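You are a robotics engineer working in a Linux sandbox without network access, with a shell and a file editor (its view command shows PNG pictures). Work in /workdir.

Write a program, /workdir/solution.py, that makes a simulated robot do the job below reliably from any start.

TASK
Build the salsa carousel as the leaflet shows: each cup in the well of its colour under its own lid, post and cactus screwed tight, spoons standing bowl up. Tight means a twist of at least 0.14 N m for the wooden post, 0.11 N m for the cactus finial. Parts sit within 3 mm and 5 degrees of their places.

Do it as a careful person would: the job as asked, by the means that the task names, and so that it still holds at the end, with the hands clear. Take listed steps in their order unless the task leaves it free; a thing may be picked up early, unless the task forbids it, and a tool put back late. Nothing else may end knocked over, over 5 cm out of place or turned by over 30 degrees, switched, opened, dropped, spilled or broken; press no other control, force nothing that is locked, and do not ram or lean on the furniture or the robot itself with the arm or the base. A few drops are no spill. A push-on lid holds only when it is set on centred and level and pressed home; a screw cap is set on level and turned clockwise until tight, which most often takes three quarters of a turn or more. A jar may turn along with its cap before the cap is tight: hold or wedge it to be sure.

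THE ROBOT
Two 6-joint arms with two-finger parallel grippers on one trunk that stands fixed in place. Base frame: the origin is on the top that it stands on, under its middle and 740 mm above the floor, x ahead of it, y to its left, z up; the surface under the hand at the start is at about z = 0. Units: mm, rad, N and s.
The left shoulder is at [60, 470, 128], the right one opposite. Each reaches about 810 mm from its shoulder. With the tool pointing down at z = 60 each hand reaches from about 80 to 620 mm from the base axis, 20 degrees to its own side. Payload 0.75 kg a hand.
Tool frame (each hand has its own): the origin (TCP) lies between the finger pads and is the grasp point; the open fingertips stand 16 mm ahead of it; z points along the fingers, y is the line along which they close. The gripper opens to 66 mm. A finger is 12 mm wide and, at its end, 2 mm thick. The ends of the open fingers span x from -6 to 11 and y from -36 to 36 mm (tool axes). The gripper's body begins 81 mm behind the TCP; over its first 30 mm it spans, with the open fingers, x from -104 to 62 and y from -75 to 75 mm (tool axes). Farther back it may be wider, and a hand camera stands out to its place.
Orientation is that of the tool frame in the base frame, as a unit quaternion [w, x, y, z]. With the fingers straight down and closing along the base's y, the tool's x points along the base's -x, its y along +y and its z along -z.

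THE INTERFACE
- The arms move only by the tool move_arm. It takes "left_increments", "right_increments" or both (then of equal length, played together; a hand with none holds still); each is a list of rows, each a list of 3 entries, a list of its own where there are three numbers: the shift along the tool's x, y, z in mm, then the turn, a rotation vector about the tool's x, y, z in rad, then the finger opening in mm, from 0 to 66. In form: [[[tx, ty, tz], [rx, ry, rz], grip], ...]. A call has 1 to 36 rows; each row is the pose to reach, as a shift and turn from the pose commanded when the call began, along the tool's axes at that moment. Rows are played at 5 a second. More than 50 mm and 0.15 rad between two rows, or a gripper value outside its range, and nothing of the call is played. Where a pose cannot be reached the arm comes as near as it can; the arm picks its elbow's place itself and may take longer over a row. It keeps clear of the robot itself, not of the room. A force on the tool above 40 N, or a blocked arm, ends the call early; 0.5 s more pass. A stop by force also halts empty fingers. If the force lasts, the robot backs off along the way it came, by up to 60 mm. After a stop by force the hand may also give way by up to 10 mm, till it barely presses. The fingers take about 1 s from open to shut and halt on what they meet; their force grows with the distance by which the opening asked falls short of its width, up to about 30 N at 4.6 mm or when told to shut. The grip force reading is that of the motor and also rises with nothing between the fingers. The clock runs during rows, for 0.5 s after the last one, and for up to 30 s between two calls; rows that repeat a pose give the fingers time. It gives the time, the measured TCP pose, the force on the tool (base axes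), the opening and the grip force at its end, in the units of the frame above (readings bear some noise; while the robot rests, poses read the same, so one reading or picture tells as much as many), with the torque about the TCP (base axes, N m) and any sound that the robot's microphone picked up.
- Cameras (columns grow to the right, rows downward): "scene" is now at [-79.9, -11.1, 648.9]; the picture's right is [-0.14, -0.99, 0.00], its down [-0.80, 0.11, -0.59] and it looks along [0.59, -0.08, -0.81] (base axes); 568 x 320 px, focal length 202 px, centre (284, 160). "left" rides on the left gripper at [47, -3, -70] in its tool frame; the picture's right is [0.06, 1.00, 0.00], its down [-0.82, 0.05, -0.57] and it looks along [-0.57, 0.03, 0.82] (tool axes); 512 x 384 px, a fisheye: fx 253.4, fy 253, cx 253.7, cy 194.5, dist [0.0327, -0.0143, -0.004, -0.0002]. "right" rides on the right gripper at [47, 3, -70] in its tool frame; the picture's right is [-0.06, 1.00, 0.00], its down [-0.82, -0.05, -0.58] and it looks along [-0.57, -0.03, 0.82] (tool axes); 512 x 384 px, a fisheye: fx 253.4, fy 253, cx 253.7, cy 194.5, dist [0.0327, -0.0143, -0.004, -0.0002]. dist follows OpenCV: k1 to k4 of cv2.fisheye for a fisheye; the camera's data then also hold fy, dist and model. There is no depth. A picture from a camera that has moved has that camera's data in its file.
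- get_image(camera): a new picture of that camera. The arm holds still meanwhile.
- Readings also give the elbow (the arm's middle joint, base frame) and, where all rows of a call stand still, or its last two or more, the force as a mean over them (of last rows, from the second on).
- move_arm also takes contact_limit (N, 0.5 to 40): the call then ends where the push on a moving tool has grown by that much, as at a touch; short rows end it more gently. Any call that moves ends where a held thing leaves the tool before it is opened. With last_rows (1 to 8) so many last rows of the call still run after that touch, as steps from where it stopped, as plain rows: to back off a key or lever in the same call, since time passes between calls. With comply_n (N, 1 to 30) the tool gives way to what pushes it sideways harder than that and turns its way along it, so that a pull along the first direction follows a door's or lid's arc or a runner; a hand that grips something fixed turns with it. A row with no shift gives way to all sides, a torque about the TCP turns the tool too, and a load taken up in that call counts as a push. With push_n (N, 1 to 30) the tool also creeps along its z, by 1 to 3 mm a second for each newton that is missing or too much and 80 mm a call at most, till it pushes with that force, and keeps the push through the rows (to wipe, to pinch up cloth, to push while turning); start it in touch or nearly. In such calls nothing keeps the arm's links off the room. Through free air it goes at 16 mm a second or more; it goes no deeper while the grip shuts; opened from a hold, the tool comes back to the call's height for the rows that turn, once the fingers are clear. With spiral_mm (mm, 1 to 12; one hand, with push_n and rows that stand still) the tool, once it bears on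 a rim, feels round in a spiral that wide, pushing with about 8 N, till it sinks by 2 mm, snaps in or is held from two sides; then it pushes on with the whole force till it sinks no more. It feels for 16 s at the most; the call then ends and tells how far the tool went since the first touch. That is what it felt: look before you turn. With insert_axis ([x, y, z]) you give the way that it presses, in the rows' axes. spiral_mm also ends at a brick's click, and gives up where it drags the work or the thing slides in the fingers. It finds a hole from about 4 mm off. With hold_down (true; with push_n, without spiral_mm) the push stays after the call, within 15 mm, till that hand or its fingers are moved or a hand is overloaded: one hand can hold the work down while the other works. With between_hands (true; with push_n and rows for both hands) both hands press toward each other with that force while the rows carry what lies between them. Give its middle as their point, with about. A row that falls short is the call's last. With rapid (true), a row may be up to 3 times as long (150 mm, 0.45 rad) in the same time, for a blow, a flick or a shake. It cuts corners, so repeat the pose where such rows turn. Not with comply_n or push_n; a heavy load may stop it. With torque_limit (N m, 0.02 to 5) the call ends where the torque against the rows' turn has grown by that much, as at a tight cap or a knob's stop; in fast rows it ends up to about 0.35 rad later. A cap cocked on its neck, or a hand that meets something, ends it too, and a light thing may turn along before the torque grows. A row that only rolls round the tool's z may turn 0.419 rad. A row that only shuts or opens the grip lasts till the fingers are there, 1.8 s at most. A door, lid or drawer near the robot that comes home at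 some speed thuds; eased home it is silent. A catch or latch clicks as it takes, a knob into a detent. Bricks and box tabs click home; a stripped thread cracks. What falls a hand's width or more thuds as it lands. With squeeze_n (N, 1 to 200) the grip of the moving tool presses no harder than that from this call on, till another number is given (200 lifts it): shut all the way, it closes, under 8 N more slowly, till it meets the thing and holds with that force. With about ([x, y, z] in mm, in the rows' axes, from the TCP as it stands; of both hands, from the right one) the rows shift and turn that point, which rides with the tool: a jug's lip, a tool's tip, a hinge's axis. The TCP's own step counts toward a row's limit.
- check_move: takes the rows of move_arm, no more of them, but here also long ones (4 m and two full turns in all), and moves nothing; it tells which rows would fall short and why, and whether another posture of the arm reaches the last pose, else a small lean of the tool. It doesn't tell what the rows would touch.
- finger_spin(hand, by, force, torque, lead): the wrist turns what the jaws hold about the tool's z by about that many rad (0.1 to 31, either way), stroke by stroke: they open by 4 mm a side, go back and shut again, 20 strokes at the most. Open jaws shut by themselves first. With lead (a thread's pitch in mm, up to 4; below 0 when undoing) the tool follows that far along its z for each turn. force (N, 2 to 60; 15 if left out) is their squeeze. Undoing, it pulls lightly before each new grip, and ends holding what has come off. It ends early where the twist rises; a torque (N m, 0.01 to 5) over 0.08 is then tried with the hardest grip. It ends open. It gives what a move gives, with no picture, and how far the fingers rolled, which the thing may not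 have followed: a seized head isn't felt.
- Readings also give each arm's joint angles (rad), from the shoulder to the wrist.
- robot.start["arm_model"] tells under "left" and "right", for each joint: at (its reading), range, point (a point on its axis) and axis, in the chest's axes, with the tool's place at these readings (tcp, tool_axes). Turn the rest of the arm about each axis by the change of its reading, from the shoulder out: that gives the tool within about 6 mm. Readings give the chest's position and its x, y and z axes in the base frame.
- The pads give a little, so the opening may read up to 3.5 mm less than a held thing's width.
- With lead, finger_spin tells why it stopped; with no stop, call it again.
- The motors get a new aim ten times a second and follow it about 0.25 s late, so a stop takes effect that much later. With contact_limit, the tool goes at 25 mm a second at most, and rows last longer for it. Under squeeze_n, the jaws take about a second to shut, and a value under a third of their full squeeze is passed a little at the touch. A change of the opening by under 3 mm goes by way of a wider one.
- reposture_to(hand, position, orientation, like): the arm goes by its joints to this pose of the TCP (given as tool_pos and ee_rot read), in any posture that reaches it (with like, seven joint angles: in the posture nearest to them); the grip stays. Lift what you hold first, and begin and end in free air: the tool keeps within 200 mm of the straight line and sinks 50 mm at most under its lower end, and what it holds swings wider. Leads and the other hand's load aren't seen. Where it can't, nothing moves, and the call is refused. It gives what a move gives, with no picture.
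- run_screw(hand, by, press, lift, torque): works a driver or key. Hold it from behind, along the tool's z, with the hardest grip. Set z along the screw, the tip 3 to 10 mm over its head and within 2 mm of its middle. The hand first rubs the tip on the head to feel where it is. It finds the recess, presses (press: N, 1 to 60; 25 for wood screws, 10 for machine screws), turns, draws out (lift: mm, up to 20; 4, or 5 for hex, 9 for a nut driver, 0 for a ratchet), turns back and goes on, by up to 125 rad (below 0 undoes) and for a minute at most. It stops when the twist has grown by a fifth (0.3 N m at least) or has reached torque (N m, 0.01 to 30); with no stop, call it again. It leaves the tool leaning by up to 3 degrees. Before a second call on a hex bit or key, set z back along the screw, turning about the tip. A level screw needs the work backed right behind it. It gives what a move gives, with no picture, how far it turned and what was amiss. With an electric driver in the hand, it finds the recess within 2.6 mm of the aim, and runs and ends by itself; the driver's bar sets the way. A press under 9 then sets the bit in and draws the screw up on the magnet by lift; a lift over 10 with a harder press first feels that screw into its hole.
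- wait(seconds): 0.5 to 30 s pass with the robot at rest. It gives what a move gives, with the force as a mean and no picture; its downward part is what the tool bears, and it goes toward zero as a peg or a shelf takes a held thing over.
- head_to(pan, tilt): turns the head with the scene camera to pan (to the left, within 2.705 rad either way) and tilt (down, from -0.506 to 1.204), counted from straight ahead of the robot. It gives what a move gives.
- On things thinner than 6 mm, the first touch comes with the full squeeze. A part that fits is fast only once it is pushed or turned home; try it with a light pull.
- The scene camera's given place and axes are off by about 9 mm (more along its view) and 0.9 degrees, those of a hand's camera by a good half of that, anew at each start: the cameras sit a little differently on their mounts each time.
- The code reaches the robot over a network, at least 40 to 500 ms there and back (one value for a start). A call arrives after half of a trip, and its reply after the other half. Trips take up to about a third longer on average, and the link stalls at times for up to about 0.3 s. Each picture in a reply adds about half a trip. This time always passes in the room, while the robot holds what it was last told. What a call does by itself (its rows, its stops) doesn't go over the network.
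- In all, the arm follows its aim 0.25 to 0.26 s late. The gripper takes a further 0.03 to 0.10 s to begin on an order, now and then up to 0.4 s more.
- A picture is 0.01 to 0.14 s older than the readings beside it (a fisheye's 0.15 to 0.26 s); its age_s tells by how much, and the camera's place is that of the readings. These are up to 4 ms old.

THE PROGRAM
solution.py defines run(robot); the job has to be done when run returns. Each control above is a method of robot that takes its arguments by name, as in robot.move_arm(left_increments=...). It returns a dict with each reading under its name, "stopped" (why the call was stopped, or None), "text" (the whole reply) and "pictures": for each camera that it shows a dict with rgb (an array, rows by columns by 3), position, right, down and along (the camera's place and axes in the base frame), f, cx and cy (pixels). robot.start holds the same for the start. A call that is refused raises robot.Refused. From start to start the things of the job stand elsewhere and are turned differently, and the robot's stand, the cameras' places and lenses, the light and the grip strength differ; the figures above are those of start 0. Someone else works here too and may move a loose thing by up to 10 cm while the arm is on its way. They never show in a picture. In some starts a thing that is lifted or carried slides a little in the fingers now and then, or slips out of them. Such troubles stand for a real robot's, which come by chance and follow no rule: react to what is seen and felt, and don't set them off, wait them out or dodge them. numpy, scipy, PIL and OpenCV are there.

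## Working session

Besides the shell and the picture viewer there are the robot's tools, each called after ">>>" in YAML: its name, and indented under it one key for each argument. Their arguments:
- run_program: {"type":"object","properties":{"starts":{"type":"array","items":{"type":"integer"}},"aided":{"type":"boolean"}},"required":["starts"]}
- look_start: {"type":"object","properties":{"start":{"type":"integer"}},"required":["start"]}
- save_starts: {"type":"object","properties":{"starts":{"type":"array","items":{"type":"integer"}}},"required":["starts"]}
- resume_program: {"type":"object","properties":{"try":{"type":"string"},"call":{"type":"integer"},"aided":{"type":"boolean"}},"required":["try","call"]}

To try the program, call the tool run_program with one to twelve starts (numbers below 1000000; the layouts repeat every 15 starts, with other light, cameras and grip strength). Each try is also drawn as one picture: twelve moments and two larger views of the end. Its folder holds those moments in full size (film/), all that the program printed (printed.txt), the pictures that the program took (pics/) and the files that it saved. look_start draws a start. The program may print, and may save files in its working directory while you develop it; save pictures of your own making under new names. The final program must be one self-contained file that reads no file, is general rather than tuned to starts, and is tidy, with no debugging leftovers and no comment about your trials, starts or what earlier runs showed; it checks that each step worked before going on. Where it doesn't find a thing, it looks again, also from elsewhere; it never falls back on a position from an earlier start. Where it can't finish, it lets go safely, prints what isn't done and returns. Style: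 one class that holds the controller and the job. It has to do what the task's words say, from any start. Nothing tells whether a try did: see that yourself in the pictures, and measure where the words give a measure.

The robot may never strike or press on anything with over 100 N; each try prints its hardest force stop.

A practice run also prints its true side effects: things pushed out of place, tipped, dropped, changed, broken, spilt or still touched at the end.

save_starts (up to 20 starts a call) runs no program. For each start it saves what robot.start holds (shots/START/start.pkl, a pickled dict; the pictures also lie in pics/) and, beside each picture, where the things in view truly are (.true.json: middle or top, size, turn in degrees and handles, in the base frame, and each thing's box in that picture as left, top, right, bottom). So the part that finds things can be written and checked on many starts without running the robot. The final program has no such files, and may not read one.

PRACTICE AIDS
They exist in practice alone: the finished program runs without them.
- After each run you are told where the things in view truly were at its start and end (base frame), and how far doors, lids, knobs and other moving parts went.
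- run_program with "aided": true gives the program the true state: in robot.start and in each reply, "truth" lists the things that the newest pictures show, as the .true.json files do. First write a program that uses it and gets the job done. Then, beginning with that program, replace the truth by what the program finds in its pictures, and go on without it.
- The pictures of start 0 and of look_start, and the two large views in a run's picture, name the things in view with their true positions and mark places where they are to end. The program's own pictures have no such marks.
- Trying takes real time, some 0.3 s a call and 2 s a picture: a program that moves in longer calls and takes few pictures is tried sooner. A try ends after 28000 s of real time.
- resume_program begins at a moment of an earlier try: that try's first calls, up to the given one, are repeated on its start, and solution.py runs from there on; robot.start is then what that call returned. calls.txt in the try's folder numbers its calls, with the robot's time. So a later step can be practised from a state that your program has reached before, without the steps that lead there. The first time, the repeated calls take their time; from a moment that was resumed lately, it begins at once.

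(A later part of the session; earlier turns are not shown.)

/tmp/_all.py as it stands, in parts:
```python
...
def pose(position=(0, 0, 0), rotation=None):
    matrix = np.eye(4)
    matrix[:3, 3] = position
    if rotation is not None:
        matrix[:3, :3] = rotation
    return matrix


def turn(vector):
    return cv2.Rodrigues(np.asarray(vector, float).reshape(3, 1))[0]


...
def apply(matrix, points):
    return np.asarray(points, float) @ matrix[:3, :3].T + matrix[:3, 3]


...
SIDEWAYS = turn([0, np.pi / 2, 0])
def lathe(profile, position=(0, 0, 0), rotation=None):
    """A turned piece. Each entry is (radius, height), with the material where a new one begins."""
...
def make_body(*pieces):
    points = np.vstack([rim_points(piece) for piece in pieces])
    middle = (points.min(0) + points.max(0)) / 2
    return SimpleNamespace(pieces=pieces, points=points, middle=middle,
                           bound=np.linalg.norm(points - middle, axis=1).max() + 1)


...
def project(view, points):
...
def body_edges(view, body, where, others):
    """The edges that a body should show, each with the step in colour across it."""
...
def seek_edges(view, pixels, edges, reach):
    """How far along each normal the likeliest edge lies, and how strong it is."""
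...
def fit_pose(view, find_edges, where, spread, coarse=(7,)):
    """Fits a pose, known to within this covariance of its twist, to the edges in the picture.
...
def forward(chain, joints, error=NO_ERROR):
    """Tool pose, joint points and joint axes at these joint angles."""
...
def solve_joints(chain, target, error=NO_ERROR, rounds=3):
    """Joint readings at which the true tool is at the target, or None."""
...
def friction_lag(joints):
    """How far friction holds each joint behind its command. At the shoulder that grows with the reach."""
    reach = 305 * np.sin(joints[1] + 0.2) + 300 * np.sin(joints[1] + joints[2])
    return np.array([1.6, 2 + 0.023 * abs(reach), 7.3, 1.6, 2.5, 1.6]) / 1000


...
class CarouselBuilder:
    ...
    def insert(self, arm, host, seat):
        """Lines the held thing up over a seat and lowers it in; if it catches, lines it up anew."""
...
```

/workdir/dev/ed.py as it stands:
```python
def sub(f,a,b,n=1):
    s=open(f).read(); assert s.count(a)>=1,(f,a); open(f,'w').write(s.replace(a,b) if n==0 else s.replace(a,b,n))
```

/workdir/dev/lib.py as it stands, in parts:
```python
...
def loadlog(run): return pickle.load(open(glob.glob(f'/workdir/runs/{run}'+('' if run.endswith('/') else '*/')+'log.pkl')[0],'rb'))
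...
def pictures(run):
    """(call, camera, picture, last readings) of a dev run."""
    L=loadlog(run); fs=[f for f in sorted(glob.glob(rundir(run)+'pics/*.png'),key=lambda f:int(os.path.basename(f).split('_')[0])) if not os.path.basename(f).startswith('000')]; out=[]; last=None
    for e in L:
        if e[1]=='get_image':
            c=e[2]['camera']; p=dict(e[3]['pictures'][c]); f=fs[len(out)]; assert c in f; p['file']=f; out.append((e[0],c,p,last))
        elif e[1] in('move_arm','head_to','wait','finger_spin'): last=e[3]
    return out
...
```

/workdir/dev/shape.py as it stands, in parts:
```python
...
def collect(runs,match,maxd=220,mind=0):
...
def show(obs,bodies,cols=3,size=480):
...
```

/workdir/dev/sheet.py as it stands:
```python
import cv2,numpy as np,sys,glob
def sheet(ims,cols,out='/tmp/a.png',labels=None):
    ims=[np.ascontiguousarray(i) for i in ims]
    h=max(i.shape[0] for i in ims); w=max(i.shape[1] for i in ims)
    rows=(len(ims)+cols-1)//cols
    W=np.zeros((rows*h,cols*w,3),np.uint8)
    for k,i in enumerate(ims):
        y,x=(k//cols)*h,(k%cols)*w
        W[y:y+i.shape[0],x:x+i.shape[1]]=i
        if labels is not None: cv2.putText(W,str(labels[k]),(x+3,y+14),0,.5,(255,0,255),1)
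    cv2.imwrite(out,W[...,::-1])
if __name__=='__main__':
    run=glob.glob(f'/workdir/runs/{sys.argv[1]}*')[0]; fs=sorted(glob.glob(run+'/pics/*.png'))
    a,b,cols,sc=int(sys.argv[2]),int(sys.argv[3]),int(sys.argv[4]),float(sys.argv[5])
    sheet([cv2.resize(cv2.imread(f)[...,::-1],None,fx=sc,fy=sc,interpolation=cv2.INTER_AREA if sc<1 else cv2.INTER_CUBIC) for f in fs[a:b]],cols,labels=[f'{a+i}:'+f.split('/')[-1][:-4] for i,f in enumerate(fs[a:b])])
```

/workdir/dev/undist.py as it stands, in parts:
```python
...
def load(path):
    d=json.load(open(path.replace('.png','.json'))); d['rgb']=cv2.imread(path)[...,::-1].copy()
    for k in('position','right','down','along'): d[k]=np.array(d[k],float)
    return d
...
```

```bash
cd /workdir/dev; cat > t_fr2.py <<'E'
from t_fr import *
rows=[]
for run in ['010_start1','010_start17','010_start19','010_start20','011_start19','008_start1','009_start1']:
    try: L=loadlog(run+'/')
    except Exception as e: print(run,e); continue
    cmd={}; pend={'left':[],'right':[]}
    for e in L:
        if e[1]=='move_arm':
            a='left' if 'left_increments' in e[2] else 'right'; pend[a].append(e)
        if e[1]=='play':
            a,d=e[2],e[3]; calls=pend[a]; pend[a]=[]
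            if a in cmd and len(calls)==1 and d['free'] and not calls[0][3]['stopped'] and d['n']>0:
                T0=forward(CH[a],cmd[a])[0]; qs=[cmd[a]]
                for r in calls[0][2][a+'_increments']:
                    q=solve_joints(CH[a],T0@pose(r[0],turn(r[1])))
                    qs.append(q if q is not None else qs[-1])
                qs=np.array(qs); reach=305*np.sin(d['q'][1]+.2)+300*np.sin(d['q'][1]+d['q'][2])
                for j in (1,2):
                    dq=np.diff(qs[:,j]); dq=dq[abs(dq)>2e-4]
                    if len(dq)==0: continue
                    s=np.sign(dq[-1]); k=len(dq)
                    while k>0 and np.sign(dq[k-1])==s: k-=1
                    rev=k>0 or d['s0'][j]!=s
                    run_=abs(dq[k:].sum())-rev*2*friction_lag(d['q'])[j]
                    rows.append((j,s,rev,k>0,run_*1000,(d['q'][j]-d['goal'][j])*s*1000,reach,e[0],np.linalg.norm(forward(CH[a],d['q'])[0][:3,3]-forward(CH[a],d['q0'])[0][:3,3])))
            cmd[a]=d['cmd']
R=np.array(rows,float)
for j in(1,2):
  for s in(1,-1):
    for rev in(0,1):
      for lo,hi in((-5,3),(3,7),(7,12),(12,20),(20,40),(40,100)):
        for far in (0,1):
          m=(R[:,0]==j)&(R[:,1]==s)&(R[:,2]==rev)&(R[:,4]>lo)&(R[:,4]<=hi)&((R[:,6]>430)==far)&(R[:,8]<50)
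          if m.sum()>3: print('j',j,'s',s,'rev',rev,'run',lo,hi,'far',far,'n',m.sum(),np.percentile(R[m,5],[5,25,50,75,95]).round(1))
E
python3 t_fr2.py
```

```text
j 1 s 1 rev 0 run -5 3 far 1 n 29 [-1.6 -0.9 -0.4  1.1  3.9]
j 1 s 1 rev 0 run 3 7 far 1 n 19 [-3.9 -2.6 -0.6  2.   4.6]
j 1 s 1 rev 0 run 7 12 far 1 n 18 [-2.9 -2.1  0.3  2.8  3.5]
j 1 s 1 rev 0 run 12 20 far 1 n 7 [-2.7 -1.1  0.3  1.7  2.5]
j 1 s 1 rev 0 run 20 40 far 0 n 6 [-4.  -2.8 -0.9  2.5  3.7]
j 1 s 1 rev 0 run 20 40 far 1 n 8 [-3.4 -1.4  2.3  6.8  8.6]
j 1 s 1 rev 0 run 40 100 far 0 n 29 [-3.6 -0.6  0.3  2.6  4.1]
j 1 s 1 rev 0 run 40 100 far 1 n 5 [-1.7  0.7  1.4  3.4  7.4]
j 1 s 1 rev 1 run -5 3 far 1 n 22 [-6.6 -2.7 -1.4 -0.7  0.9]
j 1 s 1 rev 1 run 3 7 far 1 n 41 [-7.  -3.6 -0.4  1.8  6.7]
j 1 s 1 rev 1 run 7 12 far 0 n 15 [-3.8 -0.6  1.3  3.3  5.5]
j 1 s 1 rev 1 run 7 12 far 1 n 4 [-5.5 -5.1 -3.3 -1.4 -0.8]
j 1 s 1 rev 1 run 12 20 far 0 n 31 [-5.6 -1.9  1.   2.7  6. ]
j 1 s 1 rev 1 run 40 100 far 0 n 11 [-4.8 -0.6  0.6  3.   5.1]
j 1 s -1 rev 0 run -5 3 far 1 n 8 [-1.1 -0.1  0.5  1.5  3. ]
j 1 s -1 rev 0 run 3 7 far 1 n 16 [-4.9 -3.3  0.6  1.7  5.1]
j 1 s -1 rev 0 run 7 12 far 1 n 5 [-3.2 -0.3 -0.1 -0.   7.3]
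j 1 s -1 rev 0 run 12 20 far 1 n 23 [-2.4 -0.1  0.3  0.9  3.4]
j 1 s -1 rev 0 run 20 40 far 1 n 12 [-13.5  -3.7  -0.7   0.3   1.6]
j 1 s -1 rev 0 run 40 100 far 1 n 4 [-9.8 -6.5  1.1  8.1 10. ]
j 1 s -1 rev 1 run -5 3 far 1 n 18 [-5.7 -3.7 -2.2 -1.   0.1]
j 1 s -1 rev 1 run 3 7 far 1 n 5 [-6.1 -4.   1.6  2.9  3. ]
j 1 s -1 rev 1 run 7 12 far 0 n 6 [2.5 3.9 4.  4.1 6.2]
j 1 s -1 rev 1 run 12 20 far 1 n 4 [-11.5  -7.7  -3.7  -1.   -0.4]
j 1 s -1 rev 1 run 20 40 far 1 n 9 [-9.  -5.3 -3.1 -0.4  0.9]
j 1 s -1 rev 1 run 40 100 far 0 n 26 [-4.3 -2.9  1.1  2.9  6.8]
j 1 s -1 rev 1 run 40 100 far 1 n 4 [-7.6 -5.4 -4.4 -3.   0.3]
j 2 s 1 rev 0 run -5 3 far 1 n 7 [1.1 2.3 4.4 8.3 9. ]
j 2 s 1 rev 0 run 3 7 far 1 n 5 [-1.6  3.6  5.7  6.1 13.1]
j 2 s 1 rev 0 run 12 20 far 0 n 10 [-3.8 -2.  -0.9  0.4  1.4]
j 2 s 1 rev 0 run 12 20 far 1 n 13 [-9.  -5.2 -0.6  4.2 15.1]
j 2 s 1 rev 0 run 20 40 far 0 n 16 [-4.2 -2.2 -0.4  1.   6. ]
j 2 s 1 rev 0 run 20 40 far 1 n 15 [-11.3  -3.4   0.1   4.3   6.5]
j 2 s 1 rev 0 run 40 100 far 0 n 20 [-5.3 -1.8 -0.4  1.9  4.9]
j 2 s 1 rev 0 run 40 100 far 1 n 19 [-9.9 -6.  -1.2  3.2  9.3]
j 2 s 1 rev 1 run 3 7 far 0 n 15 [-4.5 -1.6  0.1  1.3  3.9]
j 2 s 1 rev 1 run 3 7 far 1 n 11 [-1.9 -0.3  0.8  7.9  8.7]
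j 2 s 1 rev 1 run 7 12 far 0 n 33 [-4.2 -1.9 -0.5  2.9  4.4]
j 2 s 1 rev 1 run 7 12 far 1 n 38 [-11.8  -3.9   0.9   6.   15.3]
j 2 s 1 rev 1 run 12 20 far 1 n 33 [-5.3 -2.5  2.2  5.9  9.8]
j 2 s 1 rev 1 run 20 40 far 1 n 29 [-9.9 -5.9 -1.4  4.9  8.8]
j 2 s 1 rev 1 run 40 100 far 1 n 12 [-16.5  -6.4   1.2   7.5  10.3]
j 2 s -1 rev 0 run -5 3 far 1 n 6 [1.1 2.8 3.5 5.6 6.3]
j 2 s -1 rev 0 run 3 7 far 1 n 8 [-3.9 -0.1  0.1  0.7  2.5]
j 2 s -1 rev 0 run 7 12 far 1 n 7 [-1.9 -1.6  0.   4.5  8.5]
j 2 s -1 rev 0 run 12 20 far 1 n 15 [-1.1  0.1  1.8  4.2  5.4]
j 2 s -1 rev 1 run 3 7 far 0 n 8 [-1.   1.8  5.7  6.6  7.4]
j 2 s -1 rev 1 run 3 7 far 1 n 13 [-2.2 -0.6  0.5  2.5  8.4]
j 2 s -1 rev 1 run 7 12 far 1 n 13 [-1.7  2.6  4.1  6.5 10.6]
j 2 s -1 rev 1 run 12 20 far 1 n 4 [-10.7   1.9   7.6  10.6  16.6]
j 2 s -1 rev 1 run 20 40 far 0 n 5 [-0.4  1.6  1.6  2.1  3.4]
j 2 s -1 rev 1 run 40 100 far 0 n 20 [-3.7 -2.4 -0.6  0.3  1.6]
j 2 s -1 rev 1 run 40 100 far 1 n 11 [ 0.2  1.7  5.6  9.  10.5]
```

```bash
cd /workdir/dev; grep -n "" ../runs/011_start19/dev.txt | cut -c1-250 | sed -n '86,130p'; python3 - <<'E'
from lib import *
LAY=pickle.load(open('layouts.pkl','rb'))
for k in sorted(LAY):
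    f=LAY[k]['foot'][:3,3]; print(k,f[:2].round(),[round(np.hypot(f[0]-60,f[1]-y)) for y in(470,-470)])
E
cat ../runs/011_start19/printed.txt | tail; ls ../runs/011_start19
```

```text
86:[522]   play l 13 at [392.4  86.5 112.6] miss [-0.3  1.7 -1.5  0.4  0.  -0.1] w 61.9 F [ 6.1 -5.8  0.1] Tz -0.03  j5 85.2 85.9
87:[523]   play l 0 at [393.2  84.8 113. ] miss [ 0.7 -1.7  0.5 -0.4 -0.2 -0. ] w 22.8 F [-0.6  0.2  0. ] Tz 0.01  j5 85.2 85.9
88:[524]   play l 8 at [393.3  84.9 112.9] miss [ 0.   0.  -0.1  0.1  0.1  0.3] w 22.8 F [ 11.8 -13.2   5.1] Tz 0.07 contact j5 55.5 55.7
89:[525]   play l 8 at [393.4  84.8 112.9] miss [-0.1 -0.  -0.1  0.1  0.2  0. ] w 22.8 F [0.  1.3 0.4] Tz 0.03 contact j5 25.2 25.7
90:[526]   play l 8 at [393.5  84.7 112.8] miss [-0.1 -0.  -0.2  0.1  0.1  0.3] w 22.8 F [-4.2  3.7 -0.7] Tz 0.02 contact j5 -4.5 -4.3
91:[527]   play l 8 at [393.6  84.5 112.8] miss [-0.1 -0.  -0.2  0.1  0.1  0.2] w 22.8 F [ 3.5 -4.7 -0.2] Tz 0.01 contact j5 -34.6 -34.3
92:[528]   play l 8 at [393.5  84.4 112.7] miss [-0.1  0.1 -0.3  0.2  0.1  0.5] w 22.8 F [ 3.7 -3.6 -1. ] Tz 0.1 contact j5 -64.2 -64.3
93:[529]   play l 8 at [393.3  84.4 112.6] miss [-0.2  0.1 -0.4  0.1  0.1  0.5] w 22.8 F [ 2.7 -3.5  1. ] Tz 0.04 contact j5 -94.3 -94.3
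94:[530]   play l 0 at [392.2  85.3 112.8] miss [-1.1  0.9  0.2  0.3  0.4 -0.4] w 62.0 F [-5.7  5.7 -2.9] Tz 0.04  j5 -94.7 -94.3
95:[531] look left ['post'] True turntable:0.71/0.5/0.1 post:0.64/0.8/0.7 green lid:1.00/0.4/0.2 blue lid:1.00/0.2/0.1 red lid:1.00/0.4/0.1 blue cup:0.86/0.2/0.3 red cup:0.52/0.3/0.3 collar:0.63/0.4/0.3 FAIL:yellow cup  yaws [-173.0, 172.0, None, Non
96:[531] SITS post True [1.1 0.5 2.4] 0.3
97:[533]   play l 13 at [392.6  85.8 114.1] miss [ 0.8 -0.1  1.3 -0.1 -0.2 -0.1] w 62.0 F [  7.4 -10.3   2.3] Tz -0.04  j5 85.2 85.9
98:[534]   play l 0 at [393.   85.1 114. ] miss [ 0.4 -0.6 -0.  -0.2 -0.1 -0. ] w 22.7 F [ 4.  -3.9 -0.4] Tz -0.01  j5 85.2 85.9
99:[535]   play l 8 at [393.3  85.  113.9] miss [ 0.1 -0.2 -0.1 -0.1  0.   0.4] w 22.7 F [-3.5  3.1  0.8] Tz 0.04 contact j5 55.5 55.7
100:[536]   play l 8 at [393.4  85.1 113.6] miss [ 0.  -0.1 -0.4 -0.  -0.   0.4] w 22.7 F [ 6.4 -7.4  1.7] Tz 0.05 contact j5 25.6 25.7
101:[537]   play l 8 at [393.5  85.  113.6] miss [-0.  -0.  -0.4 -0.  -0.   0.5] w 22.7 F [ 5.1 -5.4 -0.4] Tz 0.05 contact j5 -4.3 -4.3
102:[538]   play l 8 at [393.5  84.8 113.5] miss [-0.1 -0.  -0.5 -0.  -0.   0.4] w 22.7 F [-2.   1.8  0.3] Tz 0.04 contact j5 -34.4 -34.3
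103:[539]   play l 8 at [393.5  84.7 113.5] miss [-0.  -0.  -0.5 -0.  -0.   0.8] w 22.7 F [-3.2  2.1  0.1] Tz 0.07 contact j5 -64.0 -64.3
104:[540]   play l 8 at [393.4  84.5 113.4] miss [ 0.  -0.  -0.6  0.1  0.   2.2] w 22.7 F [-1.6  3.1 -0.1] Tz 0.31 contact j5 -92.6 -94.3
105:[541]   play l 0 at [393.3  84.7 113.7] miss [-0.2  0.2  0.2  0.   0.1 -1.7] w 61.9 F [-2.2  2.9 -2.9] Tz 0.01  j5 -94.3 -94.3
106:[542] look left ['post'] True turntable:0.72/0.7/0.1 post:0.66/0.9/0.8 green lid:1.00/0.3/0.3 blue lid:1.00/0.3/0.1 blue cup:0.94/0.2/0.5 red lid:1.00/0.3/0.1 red cup:0.57/0.1/0.4 collar:0.54/0.2/0.2 FAIL:yellow cup  yaws [-173.0, 172.0, None, No
107:[542] SITS post True [1.1 0.5 1.7] 0.2
108:[544]   play l 13 at [393.   85.7 114.6] miss [ 0.2  0.4  0.9  0.1 -0.  -0.4] w 61.9 F [ 5.6 -5.   1.2] Tz 0.04  j5 85.3 85.9
109:[545]   play l 0 at [393.1  85.2 114.8] miss [ 0.  -0.5  0.2 -0.1 -0.1  0.1] w 22.8 F [ 1.7 -3.8  0.2] Tz -0.03  j5 85.4 85.9
110:[546] TEXT move_arm stopped in row 6 (left hand): the torque grew by the amount asked; the commanded pose is now the measured one ['stopped in row 6 (left hand): the torque grew by the amount asked; the commanded pose is now the measured one']
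111:[546]   play l 8 at [393.7  85.3 114.8] miss [ 0.5  0.1 -0.  -0.1 -0.2 15.1] w 22.9 F [ 2.4 -2.7  1.1] Tz -0.19 contact j5 70.4 70.4
112:[547]   play l 0 at [393.8  85.3 114.8] miss [ 0.   0.   0.  -0.   0.   0.1] w 22.9 F [ 2.9 -2.3  1.6] Tz -0.22 contact j5 70.5 70.4
113:[548]   play l 4 at [393.9  85.2 114.7] miss [ 0.1 -0.1 -0.1 -0.  -0.1  2. ] w 22.9 F [ 1.4 -1.7  0. ] Tz 0.13 contact j5 70.5 68.3
114:[549]   play l 0 at [393.9  85.2 114.7] miss [ 0.  0.  0. -0.  0. -0.] w 22.9 F [ 0.9 -1.8 -0.3] Tz 0.15 contact j5 70.4 68.3
115:[550]   play l 4 at [393.9  85.2 114.7] miss [ 0.1 -0.1 -0.1 -0.  -0.1  3.1] w 22.9 F [ 1.1 -1.6  0.4] Tz 0.24 contact j5 69.5 66.3
116:[551]   play l 0 at [393.9  85.2 114.7] miss [ 0.   0.   0.  -0.   0.  -0.1] w 22.9 F [ 0.6 -1.3 -0.3] Tz 0.24 contact j5 69.4 66.3
117:[552]   play l 4 at [394.   85.2 114.8] miss [ 0.2 -0.1 -0.  -0.  -0.1  3.3] w 22.9 F [ 2.9 -4.2  2.2] Tz 0.35 contact j5 67.7 64.3
118:[553]   play l 3 at [394.   85.2 114.8] miss [ 0.2 -0.1 -0.  -0.1 -0.1  0.4] w 22.9 F [ 2.  -1.3 -0.4] Tz -0.13 contact j5 67.8 67.5
119:[554]   play l 0 at [394.   85.2 114.8] miss [-0.  -0.  -0.   0.  -0.   0.8] w 61.8 F [ 1.2 -1.8  0.3] Tz -0.01  j5 68.6 67.5
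120:[555] look left ['post'] True turntable:0.69/1.1/0.2 post:0.54/1.4/6.3!12 yellow lid:1.00/0.6/0.3 red lid:0.97/0.5/0.4 red cup:0.73/0.5/0.2 blue lid:1.00/1.1/0.4 blue cup:0.63/0.3/0.3 green lid:0.88/1.0/0.5 green cup:0.95/0.2/0.1 collar:0.57/0.3/
121:[555] SITS post True [0.8 0.7 0.8] 0.4
122:[556]   play l 0 at [394.6  85.1 115.2] miss [-0.3  0.   0.2 -0.1  0.   0. ] w 61.8 F [-0.3 -1.1  0.1] Tz -0.04  j5 68.6 67.5
123:[557]   play l 9 at [443.3  98.  131.4] miss [ 0.4  0.7 -3.7  0.2  0.4  0.1] w 61.8 F [-13.1  12.9  -4.8] Tz -0.01  j5 63.7 62.5
124:[557] CHECKPOINT post t 1335.2 cpu 30 wall 1274
125:[557] PLAN cactus ('left', np.float64(3.2), 12) cpu 0.6
126:[558]   play l 16 at [429.8 457.1 115.2] miss [-9.4 -1.3  1.4 -0.6 -0.5  0.1] w 65.9 F [11.1 -0.6  0.6] Tz 0.01  j5 2.2 1.3
127:[559] look left ['cactus'] True peg block:1.00/0.8/0.2 cactus:0.83/0.1/1.2 FAIL:  yaws [-173.0, 172.0, None, None]
128:[560]   play l 6 at [447. 458.  77.] miss [ 0.1  0.4 -1.9 -0.   0.4 -0.5] w 65.9 F [-8.1  1.7  0.9] Tz -0.03  j5 2.7 2.8
129:[561] look left ['cactus'] True peg block:0.99/0.7/0.5 cactus:0.78/0.3/1.2 FAIL:  yaws [-173.0, 172.0, None, None]
130:[562]   play l 9 at [452.3 456.3  55.5] miss [ 0.6 -1.1 -0.  -0.2 -0.1  0.2] w 65.9 F [0.9 0.7 5. ] Tz 0.0  j5 4.5 4.4
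0 [268.  41.] [476, 552]
1 [329.  71.] [481, 604]
2 [260.  63.] [453, 570]
3 [194.  33.] [458, 520]
4 [406.   2.] [582, 585]
5 [313.  35.] [504, 565]
6 [388.  77.] [512, 638]
7 [286.  53.] [474, 570]
8 [288. -20.] [541, 504]
9 [289. -11.] [532, 513]
10 [277. -49.] [562, 474]
11 [379.  73.] [510, 630]
12 [273. -63.] [574, 460]
13 [140. 131.] [348, 607]
14 [298.  31.] [499, 555]
  File "solution.py", line 1774, in persist
    return super().persist(logged, *a)
           ~~~~~~~~~~~~~~~^^^^^^^^^^^^
  File "solution.py", line 1672, in persist
    return step(*arguments)
  File "solution.py", line 1771, in logged
    if s.setbacks >= 4: raise KeyError('dev: enough setbacks')
                        ^^^^^^^^^^^^^^^^^^^^^^^^^^^^^^^^^^^^^^
KeyError: 'dev: enough setbacks'

calls.txt
ck_0557.pkl
ck_0706.pkl
dev.txt
film
film.png
log.pkl
ov
pics
printed.txt
solution.py
```

```bash
cd /workdir/dev; cat shape.py ovs.py; python3 ovs.py 011_start19 3 0.8 559 561 607 643 650 652
```

```text
"""Refines the outline of a body's turned pieces over logged looks."""
from lib import *
def looks(run):
    P={n:p for n,c,p,l in pictures(run)}
    return [(e[0],P[e[0]],e[3]) for e in loadlog(run) if e[1]=='look' and e[0] in P]
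BODY={d['name']:d['body'] for d in inventory()}
def mkview(p,d):
    v=make_view(loadrgb(p)); v.pose=d['camera']
    for hull in FINGER_HULLS:
        for f in on_fingers(hull,d['width']): blind_out(v,apply(d['tool'],f),3)
    develop(v); return v
def collect(runs,match,maxd=220,mind=0):
    out=[]
    for run in runs:
        for n,p,d in looks(run):
            v=None
            for name,(w,seen) in d['things'].items():
                dist=np.linalg.norm(apply(w,BODY[name].middle)-d['camera'][:3,3])
                if match in name and seen and mind<dist<maxd:
                    v=v or mkview(p,d); out.append(SimpleNamespace(run=run,n=n,name=name,view=v,pose=w,first=w,held=d['held']==name,dist=dist,others=[(BODY[k],x[0]) for k,x in d['things'].items() if k!=name]))
    return out
def refine(obs,bodies,free,rounds=6,sig=1.5):
    """free: list of groups; a group is a list of (piece, vertex, axis) that move together."""
    theta=np.zeros(len(free))
    for it in range(rounds):
        H=np.eye(len(free))/sig**2; g=-theta/sig**2; keep=[]; sh=[]
        for o in obs:
            body=bodies(o.name); e=body_edges(o.view,body,o.pose,o.others)
            if len(e.points)<20: continue
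            px,J=pixel_jacobian(o.view,apply(o.pose,e.points),o.pose[:3,3]); J=np.einsum('na,nak->nk',e.normals,J)
            reach=4 if it<3 else 2.5
            off,st=seek_edges(o.view,px,e,reach); sc=reach/3
            w=np.clip(st/3-1,0,1)/(1+(off/sc)**2)/4; o.share=np.mean((st>4.5)&(abs(off)<1.2)); sh.append(o.share)
            K=np.zeros((len(px),len(free)))
            for pi,piece in enumerate(body.pieces):
                if piece.outline is None: continue
                loc=apply(inverse(piece.pose),e.points); rz=np.c_[np.hypot(loc[:,0],loc[:,1]),loc[:,2]]; out=unit(loc*[1,1,0]); Rm=(o.pose@piece.pose)[:3,:3]
                dirs=[(J[:,:3]*(out@Rm.T)).sum(1),J[:,:3]@Rm[:,2]]; done=np.zeros(len(px),bool)
                for k,(a,b) in enumerate(zip(piece.outline[:-1],piece.outline[1:])):
                    t=np.clip((rz-a)@(b-a)/((b-a)@(b-a)),0,1); on=(np.linalg.norm(a+t[:,None]*(b-a)-rz,axis=1)<1e-3)&~done; done|=on
                    for f,grp in enumerate(free):
                        for (p_,v_,ax) in grp:
                            if p_==pi and v_ in(k,k+1): K[on,f]+=(dirs[ax]*(t if v_==k+1 else 1-t))[on]
            pr=np.diag(1/np.array([1.5,1.5,1.0,.03,.03,.03] if o.held else [1.,1.,.6,.008,.008,.03])**2)
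            A=J.T@(J*w[:,None])+pr; B=J.T@(K*w[:,None]); a=J.T@(w*off)-pr@twist_between(o.first,o.pose)
            H+=K.T@(K*w[:,None])-B.T@np.linalg.solve(A,B); g+=K.T@(w*off)-B.T@np.linalg.solve(A,a); keep.append((o,A,B,a))
        step=np.linalg.solve(H,g) if it else 0*g; theta+=step
        for o,A,B,a in keep: o.pose=twisted(o.pose,np.linalg.solve(A,a-B@step))
        for body in {id(bodies(o.name)):bodies(o.name) for o in obs}.values():
            for f,grp in enumerate(free):
                for p_,v_,ax in grp: body.pieces[p_].outline[v_,ax]+=step[f]
            for piece in body.pieces:
                if piece.outline is not None: piece.half=abs(piece.outline).max(0)[[0,0,1]]
        print(it,'share',round(np.mean(sh),3),theta)
    print('sigma',np.sqrt(np.linalg.inv(H).diagonal()))
    for piece in body.pieces:
        if piece.outline is not None: print([(round(float(r),2),round(float(z+piece.pose[2,3]),2)) for r,z in piece.outline])
    print([(o.n,round(o.dist),round(o.share,2),round(np.linalg.norm((o.pose-o.first)[:3,3]),1)) for o in obs if hasattr(o,'share')])
def show(obs,bodies,cols=3,size=480):
    ims=[]
    for o in obs:
        body=bodies(o.name); e=body_edges(o.view,body,o.pose,o.others); px=project(o.view,apply(o.pose,e.points)); al=project(o.view,apply(o.pose,body.points))
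        c=(al.min(0)+al.max(0))/2; z=size/(np.ptp(al,axis=0).max()*1.2); M=np.array([[z,0,size/2-z*c[0]],[0,z,size/2-z*c[1]]])
        im=cv2.warpAffine(np.clip(o.view.rgb,0,255).astype(np.uint8),M,(size,size),flags=cv2.INTER_CUBIC)
        for u in px: cv2.circle(im,tuple(((M@np.r_[u,1])*16).astype(int).tolist()),14,(255,0,255),-1,cv2.LINE_AA,4)
        ims.append(im)
    sheet(ims,cols,labels=[f'{o.run}:{o.n}' for o in obs])
import sys,glob,cv2,os
from sheet import sheet
run=glob.glob(f'/workdir/runs/{sys.argv[1]}')[0]; cols=int(sys.argv[2]); sc=float(sys.argv[3]); ims=[];lab=[]
for n in sys.argv[4:]:
    f=f'{run}/ov/{int(n):04d}.jpg'
    if os.path.exists(f): ims.append(cv2.resize(cv2.imread(f)[...,::-1],None,fx=sc,fy=sc,interpolation=cv2.INTER_AREA)); lab.append(n)
sheet(ims,cols,labels=lab)
```

View /tmp/a.png

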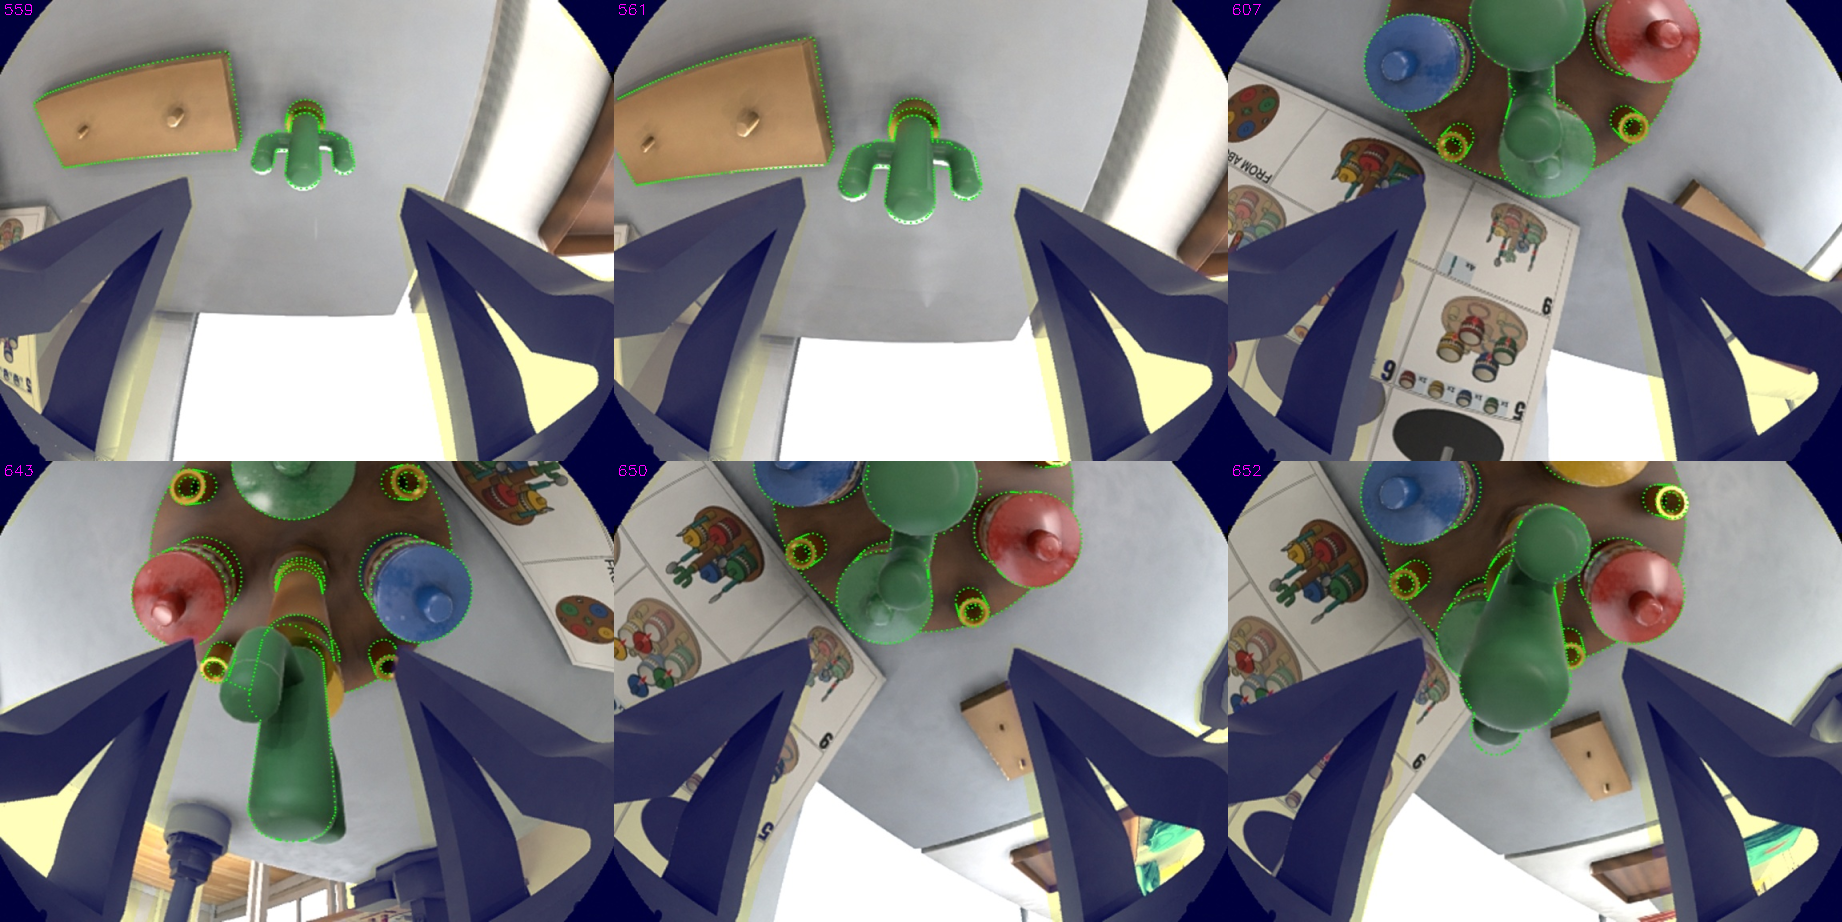

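```bash
cd /workdir/dev; cat > /tmp/c1.py <<'E'
import sys; sys.path.insert(0,'/workdir/dev')
from shape import *
def capsule(radius, low, high, material, position=(0, 0, 0), rotation=None):
    bends = np.radians([0, 30, 60, 90])
    return lathe([(radius * np.sin(a), low - radius * np.cos(a), material) for a in bends]
                 + [(radius * np.sin(a), high + radius * np.cos(a)) for a in bends[::-1]], position, rotation)
def cactus(p):
    R,H,r,X,zb,zt,fr,fh=p
    return make_body(lathe([(3, 6, "hole"), (3, 0, "brass"), (fr, 0, "bronze"), (fr, fh, "brass"), (7, fh)]),
        capsule(R,11,H,'green'),*[capsule(r,zb,zt,'green',(x,0,0)) for x in(-X,X)],capsule(r,-X,X,'green',(0,0,zb),SIDEWAYS))
obs=collect(['011_start19/','010_start19/'],'cactus',260)
print(len(obs),[(o.n,round(o.dist)) for o in obs])
obs=obs[:60]
def score(p,show_=False):
    body=cactus(p); sh=[]
    for o in obs:
        sp=np.diag([1.5,1.5,1.5,.02,.02,.08])**2
        f=fit_pose(o.view,lambda at:body_edges(o.view,body,at,o.others),o.first,sp)
        o.pose=f.pose
        e=body_edges(o.view,body,f.pose,o.others)
        if len(e.points)<12: continue
        off,st=seek_edges(o.view,project(o.view,apply(f.pose,e.points)),e,3)
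        sh.append(np.mean((st>4.5)/(1+(off/1.0)**2)))
    return np.mean(sh)
p=np.array([7.8,54.5,5,18.7,30,47.5,11,11.5]); st=np.array([.2,.7,.25,.5,1,1,.3,.6]); best=score(p); print(best)
for it in range(3):
    for i in range(len(p)):
        for s in(1,-1):
            ok=False
            while True:
                q=p.copy(); q[i]+=s*st[i]; v=score(q)
                if v>best+.0005: best,p,ok=v,q,True
                else: break
            if ok: break
    print(it,round(best,3),p,flush=True); st*=.7
score(p); body=cactus(p); show(obs[::max(1,len(obs)//12)][:12],lambda n:body,4,440)
E
timeout 560 python3 /tmp/c1.py
```

```text
32 [(559, 158), (561, 117), (565, 97), (568, 96), (570, 95), (572, 95), (579, 152), (581, 71), (583, 67), (587, 67), (590, 70), (600, 68), (607, 72), (609, 67), (611, 70), (621, 71), (632, 72), (643, 73), (650, 72), (652, 66), (656, 71), (660, 64), (663, 70), (673, 71), (684, 73), (695, 75), (702, 115), (23, 225), (39, 258), (41, 245), (45, 237), (48, 245)]
0.34625725160054976
0 0.397 [ 7.8 54.5  5.  18.7 36.  49.5 10.4 10.9]
1 0.397 [ 7.8 54.5  5.  18.7 36.  49.5 10.4 10.9]
2 0.397 [ 7.8 54.5  5.  18.7 36.  49.5 10.4 10.9]
```

View /tmp/a.png

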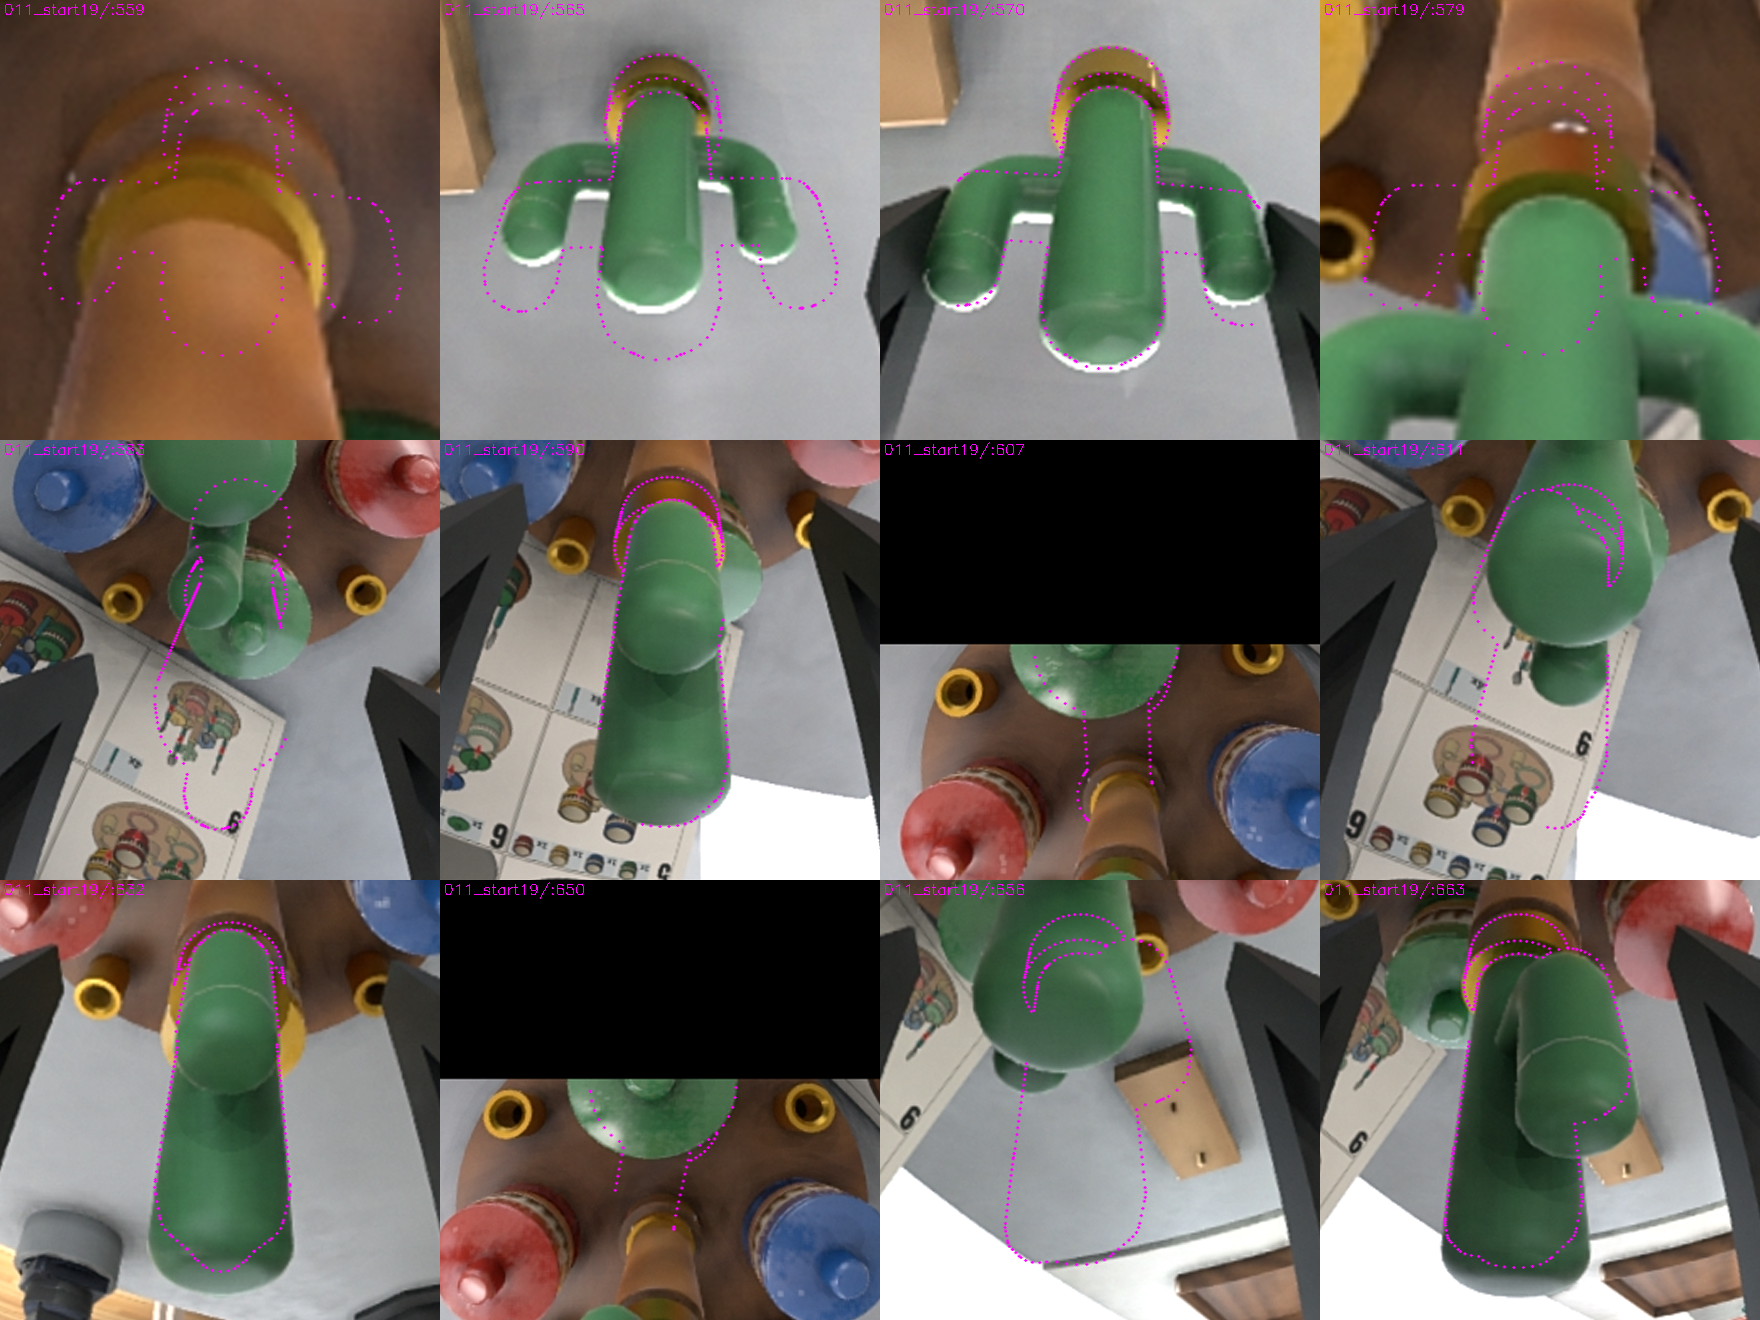

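```bash
cd /workdir/dev; ls ../runs/011_start19/pics | head -8; ls ../runs/011_start19/pics/*.png | wc -l; python3 - <<'E'
from ed import sub
sub('lib.py',"out=[]; last=None\n    for e in L:\n        if e[1]=='get_image':","out=[]; last=None\n    fs=fs[len(fs)-sum(e[1]=='get_image' for e in L):]\n    for e in L:\n        if e[1]=='get_image':")
E
python3 -c "
from lib import *
print(len(pictures('011_start19/')))"; timeout 560 python3 /tmp/c1.py
```

```text
489_left.json
489_left.png
492_left.json
492_left.png
494_left.json
494_left.png
498_left.json
498_left.png
43
42
32 [(559, 158), (561, 117), (565, 97), (568, 96), (570, 95), (572, 95), (579, 152), (581, 71), (583, 67), (587, 67), (590, 70), (600, 68), (607, 72), (609, 67), (611, 70), (621, 71), (632, 72), (643, 73), (650, 72), (652, 66), (656, 71), (660, 64), (663, 70), (673, 71), (684, 73), (695, 75), (702, 115), (23, 225), (39, 258), (41, 245), (45, 237), (48, 245)]
0.5639370939489485
0 0.615 [ 8.   56.6   4.75 18.7  32.   48.5  11.   10.9 ]
1 0.625 [ 7.86 56.6   4.75 18.7  33.4  48.5  11.   10.9 ]
2 0.628 [ 7.86 56.94  4.75 18.7  33.4  48.5  11.   10.9 ]
```

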